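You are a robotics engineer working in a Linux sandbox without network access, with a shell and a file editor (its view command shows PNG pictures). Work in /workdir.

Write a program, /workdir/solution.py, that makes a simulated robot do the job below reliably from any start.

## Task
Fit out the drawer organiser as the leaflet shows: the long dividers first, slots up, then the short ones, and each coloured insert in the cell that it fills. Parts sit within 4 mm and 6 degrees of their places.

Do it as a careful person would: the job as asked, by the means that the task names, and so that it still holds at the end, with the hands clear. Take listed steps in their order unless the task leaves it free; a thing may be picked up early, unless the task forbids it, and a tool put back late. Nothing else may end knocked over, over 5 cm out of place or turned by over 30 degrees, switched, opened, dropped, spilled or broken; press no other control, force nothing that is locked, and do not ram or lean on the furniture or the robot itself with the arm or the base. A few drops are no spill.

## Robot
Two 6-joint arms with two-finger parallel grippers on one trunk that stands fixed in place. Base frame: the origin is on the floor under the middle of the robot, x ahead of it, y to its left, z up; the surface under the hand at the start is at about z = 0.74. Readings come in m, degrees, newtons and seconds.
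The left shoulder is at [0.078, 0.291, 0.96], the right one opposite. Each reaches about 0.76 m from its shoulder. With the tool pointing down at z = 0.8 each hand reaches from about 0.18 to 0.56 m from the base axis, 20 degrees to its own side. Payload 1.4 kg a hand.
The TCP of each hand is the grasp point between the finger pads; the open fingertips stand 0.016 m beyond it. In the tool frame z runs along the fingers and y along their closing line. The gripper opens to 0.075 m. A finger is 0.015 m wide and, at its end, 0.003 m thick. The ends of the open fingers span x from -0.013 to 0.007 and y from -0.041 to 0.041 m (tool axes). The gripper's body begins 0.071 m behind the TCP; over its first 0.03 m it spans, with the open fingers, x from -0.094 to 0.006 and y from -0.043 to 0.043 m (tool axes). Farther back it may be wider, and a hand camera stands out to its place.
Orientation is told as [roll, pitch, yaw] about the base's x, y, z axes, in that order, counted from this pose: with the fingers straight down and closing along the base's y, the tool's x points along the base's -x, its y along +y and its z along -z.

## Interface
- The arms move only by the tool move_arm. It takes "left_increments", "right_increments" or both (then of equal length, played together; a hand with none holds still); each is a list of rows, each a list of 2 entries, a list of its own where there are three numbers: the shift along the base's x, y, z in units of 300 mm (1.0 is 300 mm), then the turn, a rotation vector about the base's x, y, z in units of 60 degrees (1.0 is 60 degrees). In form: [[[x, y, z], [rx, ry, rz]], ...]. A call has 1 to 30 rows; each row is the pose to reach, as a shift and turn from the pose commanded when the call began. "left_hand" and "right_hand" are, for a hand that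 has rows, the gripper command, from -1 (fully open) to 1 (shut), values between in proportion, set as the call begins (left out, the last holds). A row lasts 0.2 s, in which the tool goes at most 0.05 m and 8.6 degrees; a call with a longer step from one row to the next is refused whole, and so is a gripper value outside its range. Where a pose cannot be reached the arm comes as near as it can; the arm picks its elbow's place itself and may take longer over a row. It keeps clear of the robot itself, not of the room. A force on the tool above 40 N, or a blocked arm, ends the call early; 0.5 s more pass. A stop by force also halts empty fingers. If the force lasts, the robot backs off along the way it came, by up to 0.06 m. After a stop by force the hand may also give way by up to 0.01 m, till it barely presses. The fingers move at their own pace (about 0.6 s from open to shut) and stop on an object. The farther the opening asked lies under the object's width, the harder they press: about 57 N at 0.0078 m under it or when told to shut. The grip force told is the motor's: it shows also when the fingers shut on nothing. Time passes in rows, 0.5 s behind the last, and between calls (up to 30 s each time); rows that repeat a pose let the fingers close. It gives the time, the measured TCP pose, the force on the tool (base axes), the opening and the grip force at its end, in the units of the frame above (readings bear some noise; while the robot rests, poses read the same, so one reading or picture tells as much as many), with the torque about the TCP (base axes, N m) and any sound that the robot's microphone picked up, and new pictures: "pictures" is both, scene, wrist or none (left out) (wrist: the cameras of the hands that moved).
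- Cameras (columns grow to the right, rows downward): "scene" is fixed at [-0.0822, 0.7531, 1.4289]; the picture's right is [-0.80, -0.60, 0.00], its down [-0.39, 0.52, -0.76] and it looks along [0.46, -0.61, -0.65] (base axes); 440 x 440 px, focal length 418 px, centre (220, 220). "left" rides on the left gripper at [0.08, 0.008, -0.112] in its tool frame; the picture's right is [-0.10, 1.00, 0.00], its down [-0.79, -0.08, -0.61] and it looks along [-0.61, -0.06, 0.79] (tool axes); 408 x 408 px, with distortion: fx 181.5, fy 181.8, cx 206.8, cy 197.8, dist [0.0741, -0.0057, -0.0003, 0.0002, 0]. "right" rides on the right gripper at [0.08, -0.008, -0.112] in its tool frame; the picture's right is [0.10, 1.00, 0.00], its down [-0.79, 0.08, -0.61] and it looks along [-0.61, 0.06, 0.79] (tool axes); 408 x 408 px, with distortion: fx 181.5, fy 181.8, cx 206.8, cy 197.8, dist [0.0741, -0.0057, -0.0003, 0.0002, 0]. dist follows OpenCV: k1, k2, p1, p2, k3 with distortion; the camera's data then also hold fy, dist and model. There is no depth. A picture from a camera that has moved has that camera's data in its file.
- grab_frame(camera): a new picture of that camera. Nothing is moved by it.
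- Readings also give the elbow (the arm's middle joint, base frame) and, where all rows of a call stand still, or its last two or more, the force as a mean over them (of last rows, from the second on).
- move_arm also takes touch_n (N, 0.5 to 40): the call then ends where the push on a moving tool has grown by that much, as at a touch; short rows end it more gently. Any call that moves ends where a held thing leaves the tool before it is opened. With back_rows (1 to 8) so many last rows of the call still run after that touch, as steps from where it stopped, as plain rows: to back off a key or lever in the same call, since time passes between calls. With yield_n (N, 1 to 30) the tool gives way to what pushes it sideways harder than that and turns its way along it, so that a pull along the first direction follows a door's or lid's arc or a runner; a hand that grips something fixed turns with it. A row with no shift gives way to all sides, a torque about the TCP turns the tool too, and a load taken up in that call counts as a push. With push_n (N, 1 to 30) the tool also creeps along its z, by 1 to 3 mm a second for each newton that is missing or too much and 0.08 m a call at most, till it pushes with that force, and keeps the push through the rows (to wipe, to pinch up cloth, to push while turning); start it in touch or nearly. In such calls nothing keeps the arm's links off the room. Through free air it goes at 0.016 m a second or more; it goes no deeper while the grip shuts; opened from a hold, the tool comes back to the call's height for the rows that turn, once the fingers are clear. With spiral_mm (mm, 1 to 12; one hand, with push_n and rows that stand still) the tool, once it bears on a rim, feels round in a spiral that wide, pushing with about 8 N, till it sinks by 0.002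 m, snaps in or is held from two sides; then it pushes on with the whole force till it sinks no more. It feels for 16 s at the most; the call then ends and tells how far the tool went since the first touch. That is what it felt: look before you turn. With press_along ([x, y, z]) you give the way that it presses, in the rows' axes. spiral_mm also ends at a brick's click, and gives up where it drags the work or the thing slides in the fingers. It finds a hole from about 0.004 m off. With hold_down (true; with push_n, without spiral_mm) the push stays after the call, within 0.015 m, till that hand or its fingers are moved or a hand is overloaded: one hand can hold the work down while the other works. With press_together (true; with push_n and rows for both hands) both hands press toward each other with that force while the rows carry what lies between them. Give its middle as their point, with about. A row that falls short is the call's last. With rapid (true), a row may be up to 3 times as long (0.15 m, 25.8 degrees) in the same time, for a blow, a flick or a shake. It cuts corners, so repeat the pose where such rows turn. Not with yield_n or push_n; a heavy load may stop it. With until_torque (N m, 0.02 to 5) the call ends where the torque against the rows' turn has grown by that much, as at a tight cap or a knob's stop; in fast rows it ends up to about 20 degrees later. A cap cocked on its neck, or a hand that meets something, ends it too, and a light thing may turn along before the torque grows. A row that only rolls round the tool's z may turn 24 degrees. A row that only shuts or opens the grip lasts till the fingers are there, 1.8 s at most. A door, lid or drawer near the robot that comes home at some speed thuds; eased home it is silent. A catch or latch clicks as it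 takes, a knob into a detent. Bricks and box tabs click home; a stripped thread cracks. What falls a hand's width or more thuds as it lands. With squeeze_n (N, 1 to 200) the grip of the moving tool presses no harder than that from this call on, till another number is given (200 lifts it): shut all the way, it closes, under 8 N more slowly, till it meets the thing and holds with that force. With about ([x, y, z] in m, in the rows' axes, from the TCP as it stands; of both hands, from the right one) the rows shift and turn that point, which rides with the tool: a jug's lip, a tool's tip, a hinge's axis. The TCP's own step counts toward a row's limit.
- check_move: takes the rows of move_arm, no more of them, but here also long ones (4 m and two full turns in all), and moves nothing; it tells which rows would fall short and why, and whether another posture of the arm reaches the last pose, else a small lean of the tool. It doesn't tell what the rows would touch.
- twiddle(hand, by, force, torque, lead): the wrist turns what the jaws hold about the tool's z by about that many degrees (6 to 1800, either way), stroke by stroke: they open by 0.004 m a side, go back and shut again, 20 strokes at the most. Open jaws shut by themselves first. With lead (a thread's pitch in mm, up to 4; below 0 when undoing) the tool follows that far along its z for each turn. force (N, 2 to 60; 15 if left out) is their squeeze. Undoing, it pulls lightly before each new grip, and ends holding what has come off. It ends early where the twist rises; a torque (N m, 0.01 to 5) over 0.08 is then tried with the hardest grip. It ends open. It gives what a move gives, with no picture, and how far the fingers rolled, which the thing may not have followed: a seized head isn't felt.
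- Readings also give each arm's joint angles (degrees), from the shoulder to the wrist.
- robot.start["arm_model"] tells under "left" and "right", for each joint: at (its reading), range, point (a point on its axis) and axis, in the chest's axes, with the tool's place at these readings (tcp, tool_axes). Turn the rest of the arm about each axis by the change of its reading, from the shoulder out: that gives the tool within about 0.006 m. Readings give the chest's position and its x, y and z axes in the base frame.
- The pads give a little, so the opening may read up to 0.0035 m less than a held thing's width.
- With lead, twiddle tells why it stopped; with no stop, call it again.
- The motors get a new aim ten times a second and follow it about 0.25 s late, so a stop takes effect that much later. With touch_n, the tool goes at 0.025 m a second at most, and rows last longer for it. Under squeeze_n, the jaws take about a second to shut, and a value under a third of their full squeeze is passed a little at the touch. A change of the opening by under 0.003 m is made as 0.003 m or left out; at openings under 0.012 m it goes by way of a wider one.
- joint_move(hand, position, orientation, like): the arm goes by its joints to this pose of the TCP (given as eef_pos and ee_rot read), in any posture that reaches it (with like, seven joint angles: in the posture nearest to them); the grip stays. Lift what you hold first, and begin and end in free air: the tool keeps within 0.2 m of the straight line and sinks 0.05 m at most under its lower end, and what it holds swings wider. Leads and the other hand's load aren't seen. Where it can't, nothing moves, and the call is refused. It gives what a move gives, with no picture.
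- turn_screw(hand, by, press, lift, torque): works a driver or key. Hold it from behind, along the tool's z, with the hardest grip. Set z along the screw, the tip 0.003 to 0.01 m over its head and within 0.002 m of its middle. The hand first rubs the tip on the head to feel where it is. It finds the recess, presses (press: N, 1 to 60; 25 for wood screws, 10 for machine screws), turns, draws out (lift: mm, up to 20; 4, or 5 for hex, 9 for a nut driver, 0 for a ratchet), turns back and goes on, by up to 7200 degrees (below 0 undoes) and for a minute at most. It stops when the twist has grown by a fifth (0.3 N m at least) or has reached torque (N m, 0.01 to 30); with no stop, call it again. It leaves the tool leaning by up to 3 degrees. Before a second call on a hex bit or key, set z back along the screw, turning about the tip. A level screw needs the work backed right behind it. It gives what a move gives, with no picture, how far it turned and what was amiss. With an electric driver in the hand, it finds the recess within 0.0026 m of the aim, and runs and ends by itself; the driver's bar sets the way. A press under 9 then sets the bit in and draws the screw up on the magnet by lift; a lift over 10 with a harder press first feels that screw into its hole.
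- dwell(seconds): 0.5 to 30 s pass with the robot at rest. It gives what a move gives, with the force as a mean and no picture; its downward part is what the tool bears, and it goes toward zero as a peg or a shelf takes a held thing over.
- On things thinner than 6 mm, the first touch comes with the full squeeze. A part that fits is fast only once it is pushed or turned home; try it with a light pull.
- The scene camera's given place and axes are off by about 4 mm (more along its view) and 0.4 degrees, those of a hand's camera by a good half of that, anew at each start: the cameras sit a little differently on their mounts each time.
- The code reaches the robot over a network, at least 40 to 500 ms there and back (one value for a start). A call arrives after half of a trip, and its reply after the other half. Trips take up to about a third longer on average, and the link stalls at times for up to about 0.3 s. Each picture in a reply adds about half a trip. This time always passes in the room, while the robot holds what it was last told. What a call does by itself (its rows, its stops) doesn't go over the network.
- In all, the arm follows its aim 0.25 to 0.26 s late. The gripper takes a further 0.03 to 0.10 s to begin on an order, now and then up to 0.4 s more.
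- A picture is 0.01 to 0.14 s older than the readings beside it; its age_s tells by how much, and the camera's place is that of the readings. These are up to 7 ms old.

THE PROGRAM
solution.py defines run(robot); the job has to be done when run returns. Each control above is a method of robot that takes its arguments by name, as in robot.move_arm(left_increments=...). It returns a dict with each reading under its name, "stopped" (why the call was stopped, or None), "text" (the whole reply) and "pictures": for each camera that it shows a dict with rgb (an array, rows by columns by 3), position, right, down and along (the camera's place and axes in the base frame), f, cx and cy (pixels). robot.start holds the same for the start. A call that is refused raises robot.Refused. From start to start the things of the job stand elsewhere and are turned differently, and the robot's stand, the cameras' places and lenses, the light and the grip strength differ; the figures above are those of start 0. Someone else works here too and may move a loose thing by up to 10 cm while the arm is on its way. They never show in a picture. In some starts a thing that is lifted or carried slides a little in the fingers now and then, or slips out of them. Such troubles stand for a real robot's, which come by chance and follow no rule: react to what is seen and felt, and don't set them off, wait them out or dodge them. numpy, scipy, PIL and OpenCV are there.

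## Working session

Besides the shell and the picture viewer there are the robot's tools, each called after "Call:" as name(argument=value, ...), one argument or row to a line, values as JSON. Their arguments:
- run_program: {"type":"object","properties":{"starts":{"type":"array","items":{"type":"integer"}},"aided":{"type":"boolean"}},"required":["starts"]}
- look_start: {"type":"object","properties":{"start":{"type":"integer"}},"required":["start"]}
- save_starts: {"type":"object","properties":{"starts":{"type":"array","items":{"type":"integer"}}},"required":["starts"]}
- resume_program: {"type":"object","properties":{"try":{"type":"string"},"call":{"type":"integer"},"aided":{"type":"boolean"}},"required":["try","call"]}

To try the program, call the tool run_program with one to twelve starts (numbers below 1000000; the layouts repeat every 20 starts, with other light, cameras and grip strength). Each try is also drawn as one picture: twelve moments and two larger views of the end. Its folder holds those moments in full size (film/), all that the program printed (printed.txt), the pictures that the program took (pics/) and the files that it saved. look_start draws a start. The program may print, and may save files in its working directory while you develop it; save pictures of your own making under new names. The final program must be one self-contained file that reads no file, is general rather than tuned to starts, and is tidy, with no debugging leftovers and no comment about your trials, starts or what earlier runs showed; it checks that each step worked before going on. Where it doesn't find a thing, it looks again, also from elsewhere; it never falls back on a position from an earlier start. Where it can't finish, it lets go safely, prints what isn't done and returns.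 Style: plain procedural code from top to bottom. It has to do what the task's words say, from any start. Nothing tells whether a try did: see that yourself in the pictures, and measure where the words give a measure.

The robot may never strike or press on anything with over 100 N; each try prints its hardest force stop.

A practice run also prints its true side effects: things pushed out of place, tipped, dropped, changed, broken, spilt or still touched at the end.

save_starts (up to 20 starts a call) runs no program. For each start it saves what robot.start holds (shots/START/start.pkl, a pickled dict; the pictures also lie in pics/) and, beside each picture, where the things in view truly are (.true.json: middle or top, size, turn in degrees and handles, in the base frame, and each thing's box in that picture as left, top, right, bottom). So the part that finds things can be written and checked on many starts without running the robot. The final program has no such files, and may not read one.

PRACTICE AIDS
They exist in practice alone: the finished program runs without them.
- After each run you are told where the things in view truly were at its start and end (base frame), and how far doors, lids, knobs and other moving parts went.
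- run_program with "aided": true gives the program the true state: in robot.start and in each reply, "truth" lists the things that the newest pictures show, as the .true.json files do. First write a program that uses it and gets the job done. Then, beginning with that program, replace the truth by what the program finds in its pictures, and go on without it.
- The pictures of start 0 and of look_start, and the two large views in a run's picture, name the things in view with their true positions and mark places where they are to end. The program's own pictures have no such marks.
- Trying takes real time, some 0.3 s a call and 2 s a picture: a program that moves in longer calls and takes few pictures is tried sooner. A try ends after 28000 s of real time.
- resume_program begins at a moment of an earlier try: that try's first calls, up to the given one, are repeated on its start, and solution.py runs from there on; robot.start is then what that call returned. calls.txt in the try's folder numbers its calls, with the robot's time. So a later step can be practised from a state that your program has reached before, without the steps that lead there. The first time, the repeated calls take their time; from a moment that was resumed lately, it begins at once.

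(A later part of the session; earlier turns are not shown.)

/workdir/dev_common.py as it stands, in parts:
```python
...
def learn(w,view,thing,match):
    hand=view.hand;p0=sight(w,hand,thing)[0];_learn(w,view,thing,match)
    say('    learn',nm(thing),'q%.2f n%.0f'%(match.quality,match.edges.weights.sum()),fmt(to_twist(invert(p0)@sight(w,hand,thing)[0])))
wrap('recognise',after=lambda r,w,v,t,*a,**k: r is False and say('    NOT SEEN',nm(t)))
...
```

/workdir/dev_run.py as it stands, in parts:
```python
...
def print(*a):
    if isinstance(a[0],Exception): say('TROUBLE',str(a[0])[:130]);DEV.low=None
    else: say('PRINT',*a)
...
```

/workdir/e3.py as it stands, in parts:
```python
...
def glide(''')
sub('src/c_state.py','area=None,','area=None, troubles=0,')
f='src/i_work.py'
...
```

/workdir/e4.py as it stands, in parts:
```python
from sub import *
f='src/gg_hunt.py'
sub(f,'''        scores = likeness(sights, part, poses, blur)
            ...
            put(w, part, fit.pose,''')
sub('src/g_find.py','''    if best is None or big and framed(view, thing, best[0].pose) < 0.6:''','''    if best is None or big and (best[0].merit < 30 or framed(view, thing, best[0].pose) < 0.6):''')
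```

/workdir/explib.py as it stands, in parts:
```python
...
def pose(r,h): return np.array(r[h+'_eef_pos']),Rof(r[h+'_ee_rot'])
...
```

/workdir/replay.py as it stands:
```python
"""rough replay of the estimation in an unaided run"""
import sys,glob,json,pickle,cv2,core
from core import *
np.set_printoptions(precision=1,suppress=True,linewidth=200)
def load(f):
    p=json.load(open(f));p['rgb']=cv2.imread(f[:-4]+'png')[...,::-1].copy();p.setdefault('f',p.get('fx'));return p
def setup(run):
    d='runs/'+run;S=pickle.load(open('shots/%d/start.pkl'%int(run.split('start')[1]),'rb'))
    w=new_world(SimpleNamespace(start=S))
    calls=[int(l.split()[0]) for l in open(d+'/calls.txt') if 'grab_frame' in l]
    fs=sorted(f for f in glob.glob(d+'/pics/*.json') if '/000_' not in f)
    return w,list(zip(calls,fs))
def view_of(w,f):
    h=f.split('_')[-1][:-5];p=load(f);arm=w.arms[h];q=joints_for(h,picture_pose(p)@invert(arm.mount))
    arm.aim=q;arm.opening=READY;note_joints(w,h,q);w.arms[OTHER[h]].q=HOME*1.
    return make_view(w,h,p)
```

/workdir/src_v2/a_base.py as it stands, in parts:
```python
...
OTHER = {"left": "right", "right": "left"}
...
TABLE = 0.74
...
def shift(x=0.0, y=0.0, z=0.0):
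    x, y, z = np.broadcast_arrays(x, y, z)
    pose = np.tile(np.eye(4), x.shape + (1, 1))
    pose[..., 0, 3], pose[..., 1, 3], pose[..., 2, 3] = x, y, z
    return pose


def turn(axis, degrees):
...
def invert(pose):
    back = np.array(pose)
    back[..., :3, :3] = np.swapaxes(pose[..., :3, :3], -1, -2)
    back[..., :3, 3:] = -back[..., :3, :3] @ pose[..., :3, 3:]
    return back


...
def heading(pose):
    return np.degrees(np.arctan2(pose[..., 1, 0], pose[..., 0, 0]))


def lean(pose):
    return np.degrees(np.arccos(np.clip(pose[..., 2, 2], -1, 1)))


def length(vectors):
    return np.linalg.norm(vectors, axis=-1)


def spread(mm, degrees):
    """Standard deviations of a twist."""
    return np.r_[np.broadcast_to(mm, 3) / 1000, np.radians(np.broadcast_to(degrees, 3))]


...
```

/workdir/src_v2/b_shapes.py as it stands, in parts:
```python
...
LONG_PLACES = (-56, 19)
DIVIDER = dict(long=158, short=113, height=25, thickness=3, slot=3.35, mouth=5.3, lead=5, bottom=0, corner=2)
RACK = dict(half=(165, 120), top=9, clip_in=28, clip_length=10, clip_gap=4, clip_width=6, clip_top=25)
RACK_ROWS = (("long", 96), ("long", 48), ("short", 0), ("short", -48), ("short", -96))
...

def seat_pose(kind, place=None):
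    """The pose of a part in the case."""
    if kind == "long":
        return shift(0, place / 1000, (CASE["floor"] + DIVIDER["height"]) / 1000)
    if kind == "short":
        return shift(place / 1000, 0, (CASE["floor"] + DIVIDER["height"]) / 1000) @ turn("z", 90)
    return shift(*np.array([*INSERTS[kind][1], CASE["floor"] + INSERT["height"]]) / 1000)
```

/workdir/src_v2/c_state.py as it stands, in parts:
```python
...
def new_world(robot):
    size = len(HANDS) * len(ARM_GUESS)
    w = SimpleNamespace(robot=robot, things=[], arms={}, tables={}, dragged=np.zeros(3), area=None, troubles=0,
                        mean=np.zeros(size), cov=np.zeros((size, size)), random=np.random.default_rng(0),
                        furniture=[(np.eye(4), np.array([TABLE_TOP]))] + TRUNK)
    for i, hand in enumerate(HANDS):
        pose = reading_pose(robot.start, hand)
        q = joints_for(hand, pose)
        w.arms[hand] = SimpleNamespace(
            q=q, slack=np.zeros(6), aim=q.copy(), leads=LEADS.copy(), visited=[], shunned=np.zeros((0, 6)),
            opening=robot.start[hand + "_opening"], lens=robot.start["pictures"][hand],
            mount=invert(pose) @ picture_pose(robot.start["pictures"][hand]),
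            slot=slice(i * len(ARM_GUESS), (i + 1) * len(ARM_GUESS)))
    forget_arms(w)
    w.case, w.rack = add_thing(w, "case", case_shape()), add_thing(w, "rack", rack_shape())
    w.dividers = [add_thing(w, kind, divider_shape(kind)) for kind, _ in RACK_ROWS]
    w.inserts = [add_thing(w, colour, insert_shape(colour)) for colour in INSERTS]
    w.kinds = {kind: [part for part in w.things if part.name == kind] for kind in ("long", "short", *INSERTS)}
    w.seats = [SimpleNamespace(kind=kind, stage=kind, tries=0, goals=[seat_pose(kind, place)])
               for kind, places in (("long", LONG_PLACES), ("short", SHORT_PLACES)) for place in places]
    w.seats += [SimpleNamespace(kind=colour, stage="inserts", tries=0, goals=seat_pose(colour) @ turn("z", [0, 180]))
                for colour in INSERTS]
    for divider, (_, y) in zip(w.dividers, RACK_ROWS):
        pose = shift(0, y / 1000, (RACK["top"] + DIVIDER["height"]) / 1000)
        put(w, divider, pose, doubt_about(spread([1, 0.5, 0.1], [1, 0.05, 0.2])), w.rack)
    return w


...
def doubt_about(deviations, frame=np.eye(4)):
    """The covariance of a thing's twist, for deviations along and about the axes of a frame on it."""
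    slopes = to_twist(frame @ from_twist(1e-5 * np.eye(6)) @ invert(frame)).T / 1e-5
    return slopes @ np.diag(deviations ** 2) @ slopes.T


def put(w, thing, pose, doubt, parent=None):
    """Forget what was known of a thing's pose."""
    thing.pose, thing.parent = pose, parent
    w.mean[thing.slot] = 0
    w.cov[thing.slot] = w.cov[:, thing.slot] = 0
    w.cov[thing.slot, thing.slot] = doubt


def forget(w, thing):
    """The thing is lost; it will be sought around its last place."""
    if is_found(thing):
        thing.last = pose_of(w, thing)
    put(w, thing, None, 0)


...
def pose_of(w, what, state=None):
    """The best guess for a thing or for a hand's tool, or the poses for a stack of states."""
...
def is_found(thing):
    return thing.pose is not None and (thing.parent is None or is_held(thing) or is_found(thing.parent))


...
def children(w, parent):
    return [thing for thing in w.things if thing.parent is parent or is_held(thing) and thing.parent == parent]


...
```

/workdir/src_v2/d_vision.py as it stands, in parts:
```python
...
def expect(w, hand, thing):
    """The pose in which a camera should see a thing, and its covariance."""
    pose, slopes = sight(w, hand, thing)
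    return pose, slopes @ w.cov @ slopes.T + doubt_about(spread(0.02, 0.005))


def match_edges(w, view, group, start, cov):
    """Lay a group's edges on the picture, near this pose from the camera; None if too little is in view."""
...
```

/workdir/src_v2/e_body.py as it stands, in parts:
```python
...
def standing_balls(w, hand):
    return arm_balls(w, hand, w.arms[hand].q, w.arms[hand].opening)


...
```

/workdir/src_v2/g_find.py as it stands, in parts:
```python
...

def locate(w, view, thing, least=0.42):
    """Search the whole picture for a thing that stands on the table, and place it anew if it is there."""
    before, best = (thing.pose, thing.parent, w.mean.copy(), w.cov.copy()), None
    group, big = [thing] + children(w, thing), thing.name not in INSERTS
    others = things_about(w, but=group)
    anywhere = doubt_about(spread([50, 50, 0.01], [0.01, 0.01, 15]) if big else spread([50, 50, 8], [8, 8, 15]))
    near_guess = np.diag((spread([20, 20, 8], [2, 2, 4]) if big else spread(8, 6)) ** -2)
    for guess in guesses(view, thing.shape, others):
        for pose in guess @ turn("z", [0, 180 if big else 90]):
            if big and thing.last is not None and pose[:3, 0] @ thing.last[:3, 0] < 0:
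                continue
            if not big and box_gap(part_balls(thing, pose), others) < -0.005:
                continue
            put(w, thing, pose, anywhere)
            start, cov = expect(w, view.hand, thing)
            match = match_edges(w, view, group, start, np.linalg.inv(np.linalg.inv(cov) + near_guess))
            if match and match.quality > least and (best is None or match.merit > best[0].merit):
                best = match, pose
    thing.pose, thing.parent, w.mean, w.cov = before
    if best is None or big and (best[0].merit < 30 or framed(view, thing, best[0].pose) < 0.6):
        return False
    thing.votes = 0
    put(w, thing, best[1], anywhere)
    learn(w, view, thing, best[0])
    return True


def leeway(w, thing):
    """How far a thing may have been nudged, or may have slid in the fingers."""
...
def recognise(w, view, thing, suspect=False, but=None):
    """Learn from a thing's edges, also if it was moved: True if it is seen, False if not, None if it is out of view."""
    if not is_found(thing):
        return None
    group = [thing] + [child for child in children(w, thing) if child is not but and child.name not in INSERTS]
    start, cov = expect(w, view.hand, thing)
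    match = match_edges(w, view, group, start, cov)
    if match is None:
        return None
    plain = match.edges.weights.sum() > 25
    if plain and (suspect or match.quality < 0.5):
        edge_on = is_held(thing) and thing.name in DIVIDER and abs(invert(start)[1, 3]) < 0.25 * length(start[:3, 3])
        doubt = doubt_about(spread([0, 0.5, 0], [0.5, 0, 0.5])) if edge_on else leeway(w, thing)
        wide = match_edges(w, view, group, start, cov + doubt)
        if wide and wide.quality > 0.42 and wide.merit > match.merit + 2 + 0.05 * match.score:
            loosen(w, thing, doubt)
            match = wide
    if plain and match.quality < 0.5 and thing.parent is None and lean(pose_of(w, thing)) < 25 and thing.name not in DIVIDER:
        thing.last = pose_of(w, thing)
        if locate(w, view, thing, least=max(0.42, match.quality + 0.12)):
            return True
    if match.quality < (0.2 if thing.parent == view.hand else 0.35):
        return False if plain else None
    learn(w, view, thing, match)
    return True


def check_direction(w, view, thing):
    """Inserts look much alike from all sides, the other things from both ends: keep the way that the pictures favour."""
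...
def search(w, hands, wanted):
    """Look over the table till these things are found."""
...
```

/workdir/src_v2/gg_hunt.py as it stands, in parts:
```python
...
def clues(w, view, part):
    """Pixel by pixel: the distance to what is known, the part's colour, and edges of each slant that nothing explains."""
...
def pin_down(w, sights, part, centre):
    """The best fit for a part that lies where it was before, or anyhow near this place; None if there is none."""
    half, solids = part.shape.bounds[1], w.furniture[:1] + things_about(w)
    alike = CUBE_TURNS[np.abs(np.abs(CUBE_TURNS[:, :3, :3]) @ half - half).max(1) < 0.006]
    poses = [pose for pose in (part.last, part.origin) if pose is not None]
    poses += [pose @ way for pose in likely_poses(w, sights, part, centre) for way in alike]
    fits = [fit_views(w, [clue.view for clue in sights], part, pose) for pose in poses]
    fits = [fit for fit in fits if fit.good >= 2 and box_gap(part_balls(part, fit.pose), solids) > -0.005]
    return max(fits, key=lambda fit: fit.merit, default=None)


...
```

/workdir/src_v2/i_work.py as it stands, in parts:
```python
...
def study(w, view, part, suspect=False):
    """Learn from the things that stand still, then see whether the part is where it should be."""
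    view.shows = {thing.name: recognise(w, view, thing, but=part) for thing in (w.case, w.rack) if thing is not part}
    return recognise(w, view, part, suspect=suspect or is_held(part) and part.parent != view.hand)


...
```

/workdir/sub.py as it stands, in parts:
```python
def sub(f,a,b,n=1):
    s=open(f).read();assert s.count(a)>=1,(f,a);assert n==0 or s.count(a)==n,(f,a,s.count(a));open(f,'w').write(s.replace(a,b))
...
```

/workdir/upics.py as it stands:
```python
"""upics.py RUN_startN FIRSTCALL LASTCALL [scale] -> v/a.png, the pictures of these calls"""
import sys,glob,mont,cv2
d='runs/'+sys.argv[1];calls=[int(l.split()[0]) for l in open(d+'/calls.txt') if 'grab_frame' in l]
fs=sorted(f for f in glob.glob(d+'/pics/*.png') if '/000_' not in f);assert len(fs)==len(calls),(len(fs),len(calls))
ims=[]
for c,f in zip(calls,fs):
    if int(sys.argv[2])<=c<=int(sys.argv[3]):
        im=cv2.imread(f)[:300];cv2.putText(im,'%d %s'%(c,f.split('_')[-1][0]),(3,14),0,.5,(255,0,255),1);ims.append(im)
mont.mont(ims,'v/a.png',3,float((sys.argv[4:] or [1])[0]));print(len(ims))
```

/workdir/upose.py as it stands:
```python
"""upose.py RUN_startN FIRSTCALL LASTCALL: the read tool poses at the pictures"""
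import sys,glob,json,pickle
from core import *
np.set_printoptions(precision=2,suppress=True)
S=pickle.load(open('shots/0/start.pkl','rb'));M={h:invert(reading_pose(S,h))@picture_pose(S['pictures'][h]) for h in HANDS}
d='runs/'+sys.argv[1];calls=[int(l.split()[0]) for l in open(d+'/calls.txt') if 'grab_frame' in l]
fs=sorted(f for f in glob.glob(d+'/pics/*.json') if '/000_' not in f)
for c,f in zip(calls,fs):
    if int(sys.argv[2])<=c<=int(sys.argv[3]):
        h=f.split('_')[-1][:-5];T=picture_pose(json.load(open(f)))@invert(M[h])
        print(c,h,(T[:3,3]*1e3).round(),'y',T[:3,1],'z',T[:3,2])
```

```bash
cd /workdir && cat > t58.py <<'EOF'
from replay import *
w,L=setup('038_start163');w.random=np.random.default_rng(int(sys.argv[1]))
put(w,w.rack,shift(.41,.313,TABLE+.0005)@turn('z',7),8*leeway(w,w.rack));put(w,w.case,shift(.414,-.024,TABLE)@turn('z',-92),8*leeway(w,w.case))
out=[]
for c,f in L:
    if c>200: break
    v=view_of(w,f)
    for i,t in((1,56),(0,111),(2,144)):
        if c>t and is_found(w.dividers[i]): forget(w,w.dividers[i])
    r=[recognise(w,v,t) for t in(w.case,w.rack)]
    if c==13 or c==15: check_direction(w,v,w.case)
    if c>120 or r[1] is False: out.append('%d%s %s%s %.0f,%.0f,%.0f'%(c,v.hand[0],str(r[0])[0],str(r[1])[0],*pose_of(w,w.rack)[:2,3]*1e3,heading(pose_of(w,w.rack))))
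    if c==177:
        print('tool',pose_of(w,'left')[:3,3]*1e3,'short4',pose_of(w,w.dividers[4])[:3,3]*1e3,'q',match_edges(w,v,[w.dividers[4]],*expect(w,'left',w.dividers[4])).quality)
print('; '.join(out))
EOF
OMP_NUM_THREADS=1 python3 t58.py 0
```

```text
tool [400.9 199.3 824.7] short4 [422.1 218.  774.5] q 0.5265644499284222
55r FF 411,313,7; 93r TF 411,313,7; 96r TF 411,313,7; 122l TN 411,313,7; 123r TT 411,313,7; 126l TN 411,313,7; 127r TT 411,313,7; 129l TN 411,313,7; 130r TT 411,313,7; 132l TN 411,313,7; 133r TT 411,313,7; 137r TT 411,313,7; 140l TT 411,313,7; 143l TT 411,313,7; 146l TT 411,313,7; 148r NT 411,313,7; 152r TF 411,313,7; 155l TT 411,313,7; 156r TF 411,313,7; 159l TT 411,313,7; 160r TF 411,313,7; 162l TT 411,313,7; 163r TT 411,313,7; 166l TT 411,313,7; 167r TF 411,313,7; 169l TT 411,313,7; 170r TF 411,313,7; 174r TT 411,313,7; 177l TT 411,313,7; 185r TT 411,313,7; 187l TT 411,313,7; 189l TT 411,313,7; 191l TT 411,313,7; 194l TT 411,313,7; 197r TT 411,313,7
```

```bash
cd /workdir && cat > t58.py <<'EOF'
from replay import *
import copy
w,L=setup('038_start163')
put(w,w.rack,shift(.41,.313,TABLE+.0005)@turn('z',7),8*leeway(w,w.rack));put(w,w.case,shift(.414,-.024,TABLE)@turn('z',-92),8*leeway(w,w.case))
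for c,f in L:
    if c>146: break
    v=view_of(w,f)
    for i,t in((1,56),(0,111),(2,144)):
        if c>t and is_found(w.dividers[i]): forget(w,w.dividers[i])
    r=[recognise(w,v,t) for t in(w.case,w.rack)]
for i in(0,1): put(w,w.dividers[i],seat_pose('long',LONG_PLACES[i]),0,w.case)
pickle.dump((w.mean,w.cov,[t.pose for t in w.things]),open('mk/r163.pkl','wb'))
w.robot=None;W=w;_locate=core.locate
def locate(w,v,t,**k):
    r=_locate(w,v,t,**k);out.append('L%s%d'%(t.name[0],r));return r
core.locate=locate
for seed in range(int(sys.argv[1])):
    w=copy.deepcopy(W);w.random=np.random.default_rng(seed);out=[]
    for c,f in L:
        if not 150<c<178: continue
        h=f.split('_')[-1][:-5];keep=w.arms[OTHER[h]].q;v=view_of(w,f)
        if c<175: w.arms[OTHER[h]].q=keep;v.other_arm=standing_balls(w,OTHER[h])
        if c==169: put(w,w.dividers[2],seat_pose('short',-100),0,w.case)
        p=pose_of(w,w.rack);r=[recognise(w,v,t) for t in(w.case,w.rack)]
        m=match_edges(w,v,[w.rack]+children(w,w.rack),*expect(w,h,w.rack))
        if h=='right' or not r[1]: out.append('%d%s%s %s'%(c,h[0],str(r[1])[0],m and 'q%.2f n%.0f'%(m.quality,m.edges.weights.sum())))
        if length((pose_of(w,w.rack)-p)[:2,3])>.003: out.append('JUMP %s'%((pose_of(w,w.rack)-p)[:2,3]*1e3))
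    print(seed,' '.join(out))
EOF
OMP_NUM_THREADS=1 python3 t58.py 8 | cut -c1-330
```

```text
0 Lr0 152rF q0.15 n302 Lr0 156rF q0.15 n243 Lr0 160rF q0.32 n225 Lr0 163rT q0.50 n218 167rT q0.52 n186 170rT q0.53 n136 174rT q0.59 n136
1 Lr0 152rF q0.15 n302 Lr0 156rF q0.16 n243 Lr0 160rF q0.32 n224 Lr0 163rT q0.50 n218 167rT q0.52 n186 170rT q0.53 n136 174rT q0.59 n136
2 Lr0 152rF q0.15 n302 Lr0 156rF q0.15 n243 Lr0 160rF q0.32 n224 Lr0 163rT q0.50 n218 167rT q0.52 n186 170rT q0.53 n136 174rT q0.59 n136
3 Lr0 152rF q0.15 n302 Lr0 156rF q0.16 n243 Lr0 160rF q0.33 n224 Lr0 163rT q0.50 n218 167rT q0.52 n186 170rT q0.53 n136 174rT q0.59 n136
4 Lr0 152rF q0.15 n302 Lr0 156rF q0.15 n243 Lr0 160rF q0.32 n224 Lr0 163rT q0.50 n218 167rT q0.52 n186 170rT q0.53 n136 174rT q0.59 n136
5 Lr0 152rF q0.15 n302 Lr0 156rF q0.16 n243 Lr0 160rF q0.32 n225 Lr0 163rT q0.50 n218 167rT q0.52 n186 170rT q0.53 n136 174rT q0.59 n136
6 Lr0 152rF q0.15 n302 Lr0 156rF q0.15 n243 Lr0 160rF q0.33 n224 Lr0 163rT q0.50 n218 167rT q0.52 n186 170rT q0.53 n136 174rT q0.59 n136
7 Lr0 152rF q0.15 n302 Lr0 156rF q0.16 n243 Lr0 160rF q0.33 n224 Lr0 163rT q0.50 n218 167rT q0.52 n186 170rT q0.53 n136 174rT q0.59 n136
```

```bash
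cd /workdir && python3 - <<'EOF'
s=open('t58.py').read()
s=s.replace("for seed in range","""w=copy.deepcopy(W);view_of(w,dict(L)[169]);print('case',heading(pose_of(w,w.case)))
G=invert(pose_of(w,'left'))@pose_of(w,w.case)@seat_pose('short',-100);print(G[:3,3]*1e3)
for seed in range""")
s=s.replace("out=[]\n    for c,f in L:","out=[];d=w.dividers[2];put(w,d,G,doubt_about(spread(2,1)),'left');view_of(w,dict(L)[155])\n    for c,f in L:")
s=s.replace("        if c==169: put(w,w.dividers[2],seat_pose('short',-100),0,w.case)\n","        w.arms['left'].opening=.005\n        if c==174: put(w,d,seat_pose('short',-100),0,w.case)\n")
s=s.replace("r=[recognise(w,v,t) for t in(w.case,w.rack)]\n        m=","study(w,v,d);r=[v.shows['case'],v.shows['rack']]\n        m=")
s=s.replace("%((pose_of(w,w.rack)-p)[:2,3]*1e3))","%((pose_of(w,w.rack)-p)[:2,3]*1e3)+'%.0f'%heading(pose_of(w,w.rack)))")
open('t58.py','w').write(s)
EOF
OMP_NUM_THREADS=1 python3 t58.py 10 | cut -c1-260
```

```text
case -91.72198657061165
[-28.8  -1.4   9.3]
0 152rN q0.40 n26 156rN q0.39 n21 Lr1 160rT q0.64 n69 JUMP [ 29.  -64.2]-2 Lr0 162lF q0.10 n332 163rT q0.59 n106 Lr0 166lF q0.13 n297 Lr0 167rT q0.44 n189 Lr0 169lF q0.12 n215 Lr0 170rF q0.22 n195 Lr0 174rF q0.23 n193 Lr0 177lF q0.10 n385
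1 152rT q0.39 n25 156rN q0.40 n21 Lr1 160rT q0.63 n71 JUMP [ 29.2 -64.2]-2 Lr0 162lF q0.10 n332 163rT q0.60 n100 Lr0 166lF q0.13 n297 Lr0 167rT q0.44 n188 Lr0 169lF q0.12 n215 Lr0 170rF q0.22 n195 Lr0 174rF q0.22 n190 Lr0 177lF q0.09 n385
2 152rT q0.40 n26 156rN q0.40 n21 Lr1 160rT q0.63 n70 JUMP [ 28.9 -64.2]-2 Lr0 162lF q0.10 n332 163rT q0.60 n111 Lr0 166lF q0.13 n296 Lr0 167rT q0.45 n195 Lr0 169lF q0.12 n215 Lr0 170rF q0.22 n195 Lr0 174rF q0.24 n195 Lr0 177lF q0.09 n384
3 152rT q0.39 n25 156rN q0.40 n21 Lr1 160rT q0.64 n67 JUMP [ 29.2 -64.2]-2 Lr0 162lF q0.10 n332 163rT q0.60 n100 Lr0 166lF q0.13 n297 Lr0 167rT q0.43 n185 Lr0 169lF q0.11 n214 Lr0 170rF q0.21 n195 Lr0 174rF q0.21 n187 Lr0 177lF q0.10 n385
4 152rN q0.40 n26 156rN q0.39 n21 Lr1 160rT q0.64 n67 JUMP [ 29.5 -64.2]-2 Lr0 162lF q0.10 n332 163rT q0.60 n100 Lr0 166lF q0.14 n297 Lr0 167rT q0.43 n182 Lr0 169lF q0.12 n215 Lr0 170rF q0.18 n180 Lr0 174rF q0.21 n180 Lr0 177lF q0.10 n385
5 152rT q0.40 n26 156rN q0.40 n21 Lr1 160rT q0.65 n68 JUMP [ 29.2 -64.2]-2 Lr0 162lF q0.10 n331 163rT q0.60 n100 Lr0 166lF q0.13 n296 Lr0 167rT q0.43 n185 Lr0 169lF q0.12 n215 Lr0 170rF q0.20 n192 Lr0 174rF q0.21 n188 Lr0 177lF q0.10 n385
6 152rT q0.39 n25 156rN q0.39 n21 Lr1 160rT q0.63 n72 JUMP [ 29.1 -64.2]-2 Lr0 162lF q0.10 n332 163rT q0.60 n100 Lr0 166lF q0.13 n297 Lr0 167rT q0.44 n191 Lr0 169lF q0.12 n215 Lr0 170rF q0.22 n195 Lr0 174rF q0.23 n193 Lr0 177lF q0.10 n385
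7 152rT q0.39 n25 156rN q0.40 n21 Lr1 160rT q0.65 n68 JUMP [ 29.  -64.2]-2 Lr0 162lF q0.10 n332 163rT q0.60 n111 Lr0 166lF q0.13 n296 Lr0 167rT q0.44 n193 Lr0 169lF q0.12 n215 Lr0 170rF q0.22 n195 Lr0 174rF q0.24 n195 Lr0 177lF q0.09 n384
8 152rT q0.39 n25 156rN q0.40 n21 Lr1 160rT q0.65 n68 JUMP [ 28.9 -64.2]-2 Lr0 162lF q0.10 n332 163rT q0.60 n111 Lr0 166lF q0.13 n297 Lr0 167rT q0.45 n195 Lr0 169lF q0.13 n215 Lr0 170rF q0.22 n195 Lr0 174rF q0.24 n195 Lr0 177lF q0.09 n384
9 152rT q0.39 n25 156rN q0.40 n21 Lr1 160rT q0.63 n71 JUMP [ 29.2 -64.2]-2 Lr0 162lF q0.10 n332 163rT q0.60 n100 Lr0 166lF q0.13 n296 Lr0 167rT q0.44 n192 Lr0 169lF q0.12 n215 Lr0 170rF q0.21 n195 Lr0 174rF q0.21 n190 Lr0 177lF q0.09 n385
```

```bash
cd /workdir; python3 - <<'EOF'
import glob,re,numpy as np
R={'case':[],'rack':[]}
for f in sorted(glob.glob('runs/03[0-7]_start*/log.txt')+glob.glob('runs/02[89]_start*/log.txt')):
    L=open(f).read().split('\n')
    for a,b in zip(L,L[1:]):
        m=re.search(r'locate (case|rack) True',b)
        if m:
            q,n=map(float,re.search(r'q([\d.]+) n(\d+)',a).groups());R[m[1]].append((round((q-.25)*n),q,int(n),int(b.split()[0]),f.split('/')[1].replace('_start',':')))
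for k,v in R.items():
    v.sort();print(k,len(v),np.percentile([x[0] for x in v],[5,25,50,75]),v[:9]);print(' late',[x for x in v if x[3]>45])
EOF
```

```text
case 83 [ 92.3 142.5 178.  201. ] [(63, 0.44, 329, 8, '030:48'), (70, 0.43, 391, 671, '029:9'), (85, 0.44, 445, 11, '030:48'), (90, 0.47, 410, 8, '031:54'), (92, 0.59, 272, 14, '037:2'), (95, 0.61, 264, 8, '030:42'), (115, 0.49, 480, 10, '031:61'), (120, 0.69, 272, 14, '028:22'), (121, 0.57, 379, 8, '029:13')]
 late [(70, 0.43, 391, 671, '029:9'), (217, 0.68, 505, 49, '030:52'), (255, 0.77, 490, 54, '030:58'), (309, 0.63, 812, 435, '032:4'), (387, 0.79, 716, 207, '030:44')]
rack 92 [ 32.1  325.75 436.5  498.  ] [(6, 0.53, 21, 178, '028:33'), (11, 0.61, 31, 167, '028:32'), (20, 0.48, 87, 351, '028:25'), (27, 0.45, 135, 282, '028:41'), (31, 0.62, 83, 322, '028:32'), (33, 0.57, 104, 221, '036:133'), (35, 0.87, 57, 269, '032:5'), (40, 0.52, 148, 260, '032:5'), (40, 0.81, 71, 229, '036:133')]
 late [(6, 0.53, 21, 178, '028:33'), (11, 0.61, 31, 167, '028:32'), (20, 0.48, 87, 351, '028:25'), (27, 0.45, 135, 282, '028:41'), (31, 0.62, 83, 322, '028:32'), (33, 0.57, 104, 221, '036:133'), (35, 0.87, 57, 269, '032:5'), (40, 0.52, 148, 260, '032:5'), (40, 0.81, 71, 229, '036:133'), (41, 0.56, 133, 336, '032:19'), (48, 0.87, 77, 392, '028:25'), (60, 0.49, 250, 284, '028:41'), (77, 0.6, 220, 338, '032:19'), (82, 0.8, 149, 210, '028:33'), (139, 0.79, 258, 371, '032:19'), (304, 0.75, 608, 180, '028:32')]
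```

```bash
cd /workdir && python3 upose.py 038_start160 244 325 | cut -c1-70; python3 upics.py 038_start160 250 300 0.75
```

```text
245 left [407. 405. 785.] y [ 0.11  0.99 -0.04] z [ 0.25 -0.07 -0.97]
248 left [405. 406. 858.] y [ 0.1   0.99 -0.05] z [ 0.23 -0.07 -0.97]
250 right [315. 293. 964.] y [-0.94  0.11 -0.32] z [ 0.27  0.82 -0.5 ]
260 left [ 210.   -8. 1007.] y [-0.47  0.84 -0.26] z [ 0.58  0.07 -0.8
262 left [287. 287. 968.] y [-0.82  0.4  -0.41] z [ 0.55  0.33 -0.77]
264 left [423. 209. 903.] y [-0.96  0.27 -0.02] z [ 0.13  0.41 -0.9 ]
267 left [401. 253. 903.] y [ 0.98 -0.18 -0.07] z [-0.14 -0.37 -0.92]
269 left [423. 287. 893.] y [0.82 0.56 0.13] z [ 0.49 -0.54 -0.68]
271 right [362.  94. 913.] y [0.47 0.76 0.44] z [ 0.28  0.35 -0.9 ]
274 left [512. 239. 810.] y [-0.    1.    0.09] z [ 0.02  0.09 -1.  ]
277 left [512. 246. 765.] y [-0.    0.99  0.11] z [ 0.02  0.11 -0.99]
281 left [514. 249. 766.] y [-0.    0.99  0.13] z [ 0.03  0.13 -0.99]
296 left [228.  55. 960.] y [ 0.04  1.   -0.05] z [ 0.57 -0.06 -0.82]
298 left [253. 279. 980.] y [-0.79  0.4  -0.46] z [ 0.59  0.31 -0.74]
300 left [495. 238. 895.] y [-0.99 -0.11 -0.09] z [ 0.04  0.41 -0.91]
303 left [467. 313. 896.] y [0.97 0.14 0.22] z [ 0.25 -0.68 -0.69]
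305 left [387. 273. 886.] y [0.95 0.12 0.29] z [ 0.31 -0.31 -0.9 ]
308 right [435. 173. 935.] y [-0.8  -0.43 -0.41] z [-0.01  0.7  -0.71]
313 left [510. 263. 810.] y [-0.17  0.98  0.04] z [ 0.27  0.09 -0.96]
317 left [520. 270. 766.] y [-0.18  0.98  0.05] z [ 0.27  0.1  -0.96]
320 left [521. 272. 840.] y [-0.18  0.98  0.05] z [ 0.27  0.1  -0.96]
322 right [385. 163. 889.] y [0.61 0.69 0.39] z [ 0.06  0.45 -0.89]
13
```

View /workdir/v/a.png

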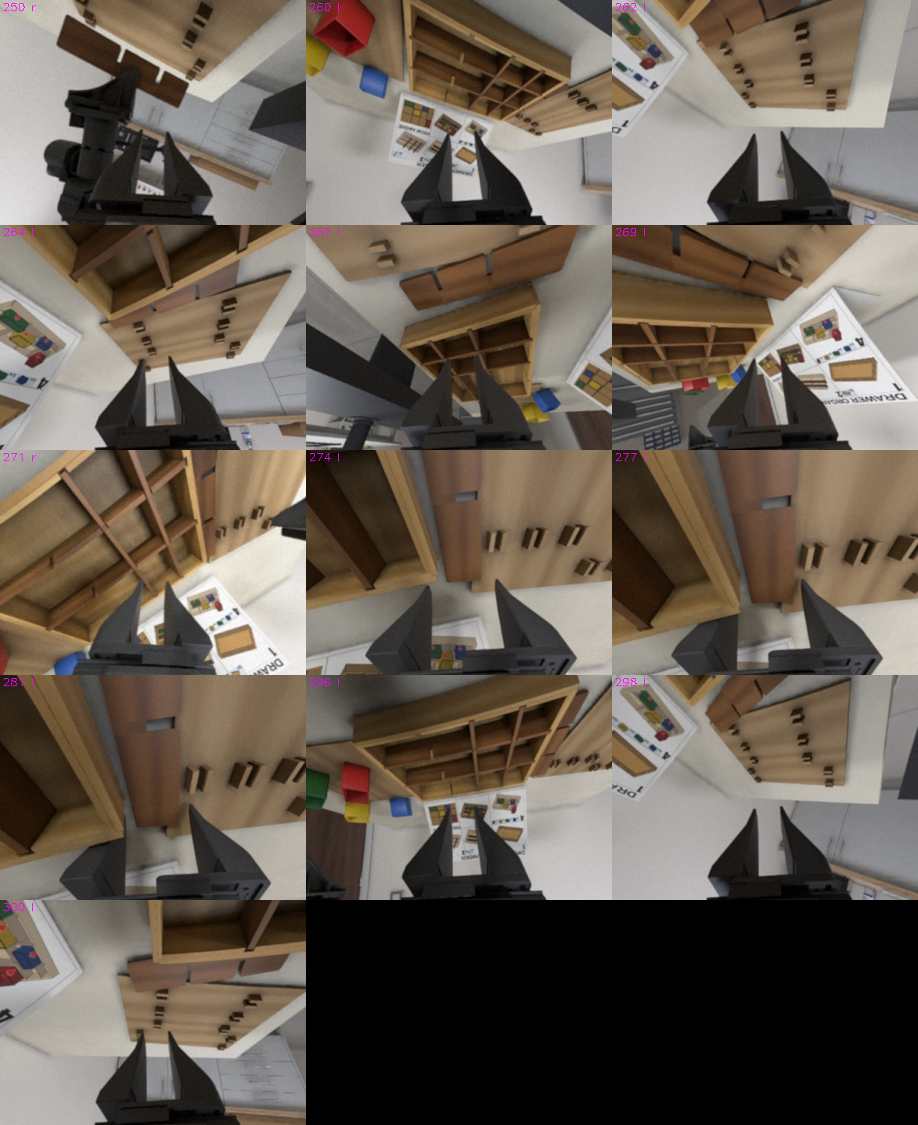

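```bash
cd /workdir && python3 - <<'EOF'
from sub import sub
sub('src/g_find.py','def locate(w, view, thing, least=0.42):','def locate(w, view, thing, least=0.42, merit=30):')
sub('src/g_find.py','best[0].merit < 30 or','best[0].merit < merit or')
sub('src/g_find.py','least=max(0.42, match.quality + 0.12)):','least=max(0.42, match.quality + 0.12), merit=100):')
sub('src/b_shapes.py','''def seat_pose(kind, place=None):''','''def row_pose(y):
    """The pose of a divider in the rack."""
    return shift(0, y / 1000, (RACK["top"] + DIVIDER["height"]) / 1000)


def seat_pose(kind, place=None):''')
sub('src/c_state.py','''        pose = shift(0, y / 1000, (RACK["top"] + DIVIDER["height"]) / 1000)
        put(w, divider, pose, doubt''','''        put(w, divider, row_pose(y), doubt''')
sub('src/gg_hunt.py','''    """The best fit for a part that lies where it was before, or anyhow near this place; None if there is none."""''',
'''    """The best fit for a part that is where it was before, in the rack or anyhow near this place; None if there is none."""''')
sub('src/gg_hunt.py','''    poses += [pose @ way for pose in likely_poses''','''    poses += [pose_of(w, w.rack) @ row_pose(y) @ turn("z", way) for kind, y in RACK_ROWS if kind == part.name for way in (0, 180)]
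    poses += [pose @ way for pose in likely_poses''')
EOF
python3 build.py final; OMP_NUM_THREADS=1 python3 t58.py 2 | cut -c1-200; python3 upose.py 038_start164 376 396 | cut -c1-66; python3 upics.py 038_start164 384 406 0.7; cat m2.txt m3.txt | wc -l; grep -h -E 'FAIL|\[' m2.txt m3.txt | cut -c1-400
```

```text
case -91.72198657061165
[-28.8  -1.4   9.3]
0 152rN q0.40 n26 156rN q0.39 n21 Lr0 160rT q0.50 n106 163rT q0.54 n149 167rT q0.53 n176 170rT q0.53 n140 174rT q0.60 n140
1 152rT q0.39 n25 156rN q0.40 n21 Lr0 160rT q0.50 n106 163rT q0.54 n149 167rT q0.53 n176 170rT q0.53 n140 174rT q0.60 n140
376 left [294.  65. 878.] y [-0.63  0.57 -0.52] z [ 0.31 -0.43 -0.
381 right [330. -19. 849.] y [0.1  0.99 0.04] z [ 0.3   0.   -0.96
382 left [294.  65. 878.] y [-0.63  0.57 -0.52] z [ 0.31 -0.43 -0.
385 right [328. -15. 815.] y [0.1  0.99 0.03] z [ 0.28  0.   -0.96
386 left [294.  65. 878.] y [-0.63  0.57 -0.52] z [ 0.31 -0.43 -0.
394 left [341. 302. 964.] y [ 0.  1. -0.] z [ 0.18 -0.   -0.98]
6
73
```

View /workdir/v/a.png

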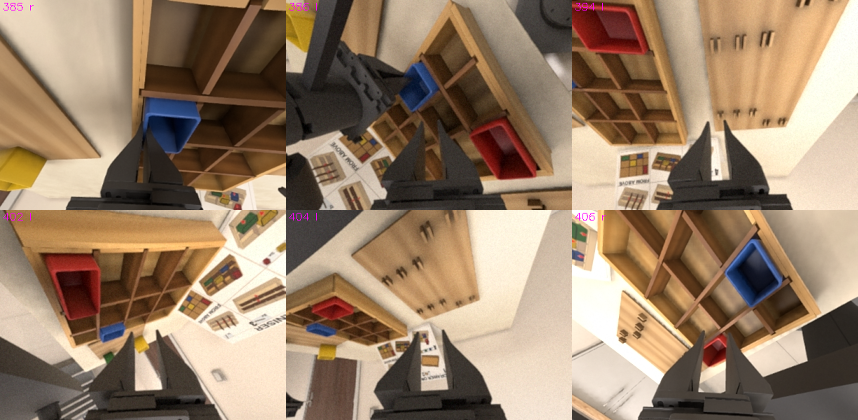

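```bash
cd /workdir && cat > t59.py <<'EOF'
from replay import *
w,L=setup('038_start163')
w.mean,w.cov,poses=pickle.load(open('mk/r163.pkl','rb'))
for t,p in zip(w.things,poses): t.pose=p
for i in(0,1): w.dividers[i].parent=w.case
put(w,w.dividers[2],seat_pose('short',-100),0,w.case)
p=w.dividers[3];print('true',pose_of(w,p)[:3,3]*1e3);forget(w,p);p.last=shift(.445,.199,.774)@turn('z',-2)
S=[]
for c,f in L:
    if 188<c<198:
        v=view_of(w,f);[recognise(w,v,t) for t in(w.case,w.rack)];S.append(clues(w,v,p))
fit=pin_down(w,S,p,np.r_[p.last[:2,3],TABLE+.03]);print(fit.pose[:3,3]*1e3,heading(fit.pose),lean(fit.pose),fit.quality,fit.merit)
core.RACK_ROWS=();fit=pin_down(w,S,p,np.r_[p.last[:2,3],TABLE+.03]);print('without rows',fit.pose[:3,3]*1e3,heading(fit.pose),lean(fit.pose),fit.quality,fit.merit)
EOF
OMP_NUM_THREADS=1 python3 t59.py; python3 unused.py
```

```text
true [416.4 265.6 774.5]
[416.2 265.6 774.6] 6.518171712658145 0.10248774726700226 0.8174117038967174 294.78168120283283
without rows [416.2 265.6 774.6] 6.51702216022 0.10373314171549353 0.8172544277738294 294.69985498776487
unused def run
max line 140 lines 2131
[]
```

```bash
cd /workdir && cp solution.py final_v3.py && cp -r src src_v3
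```

```text
(no output)
```

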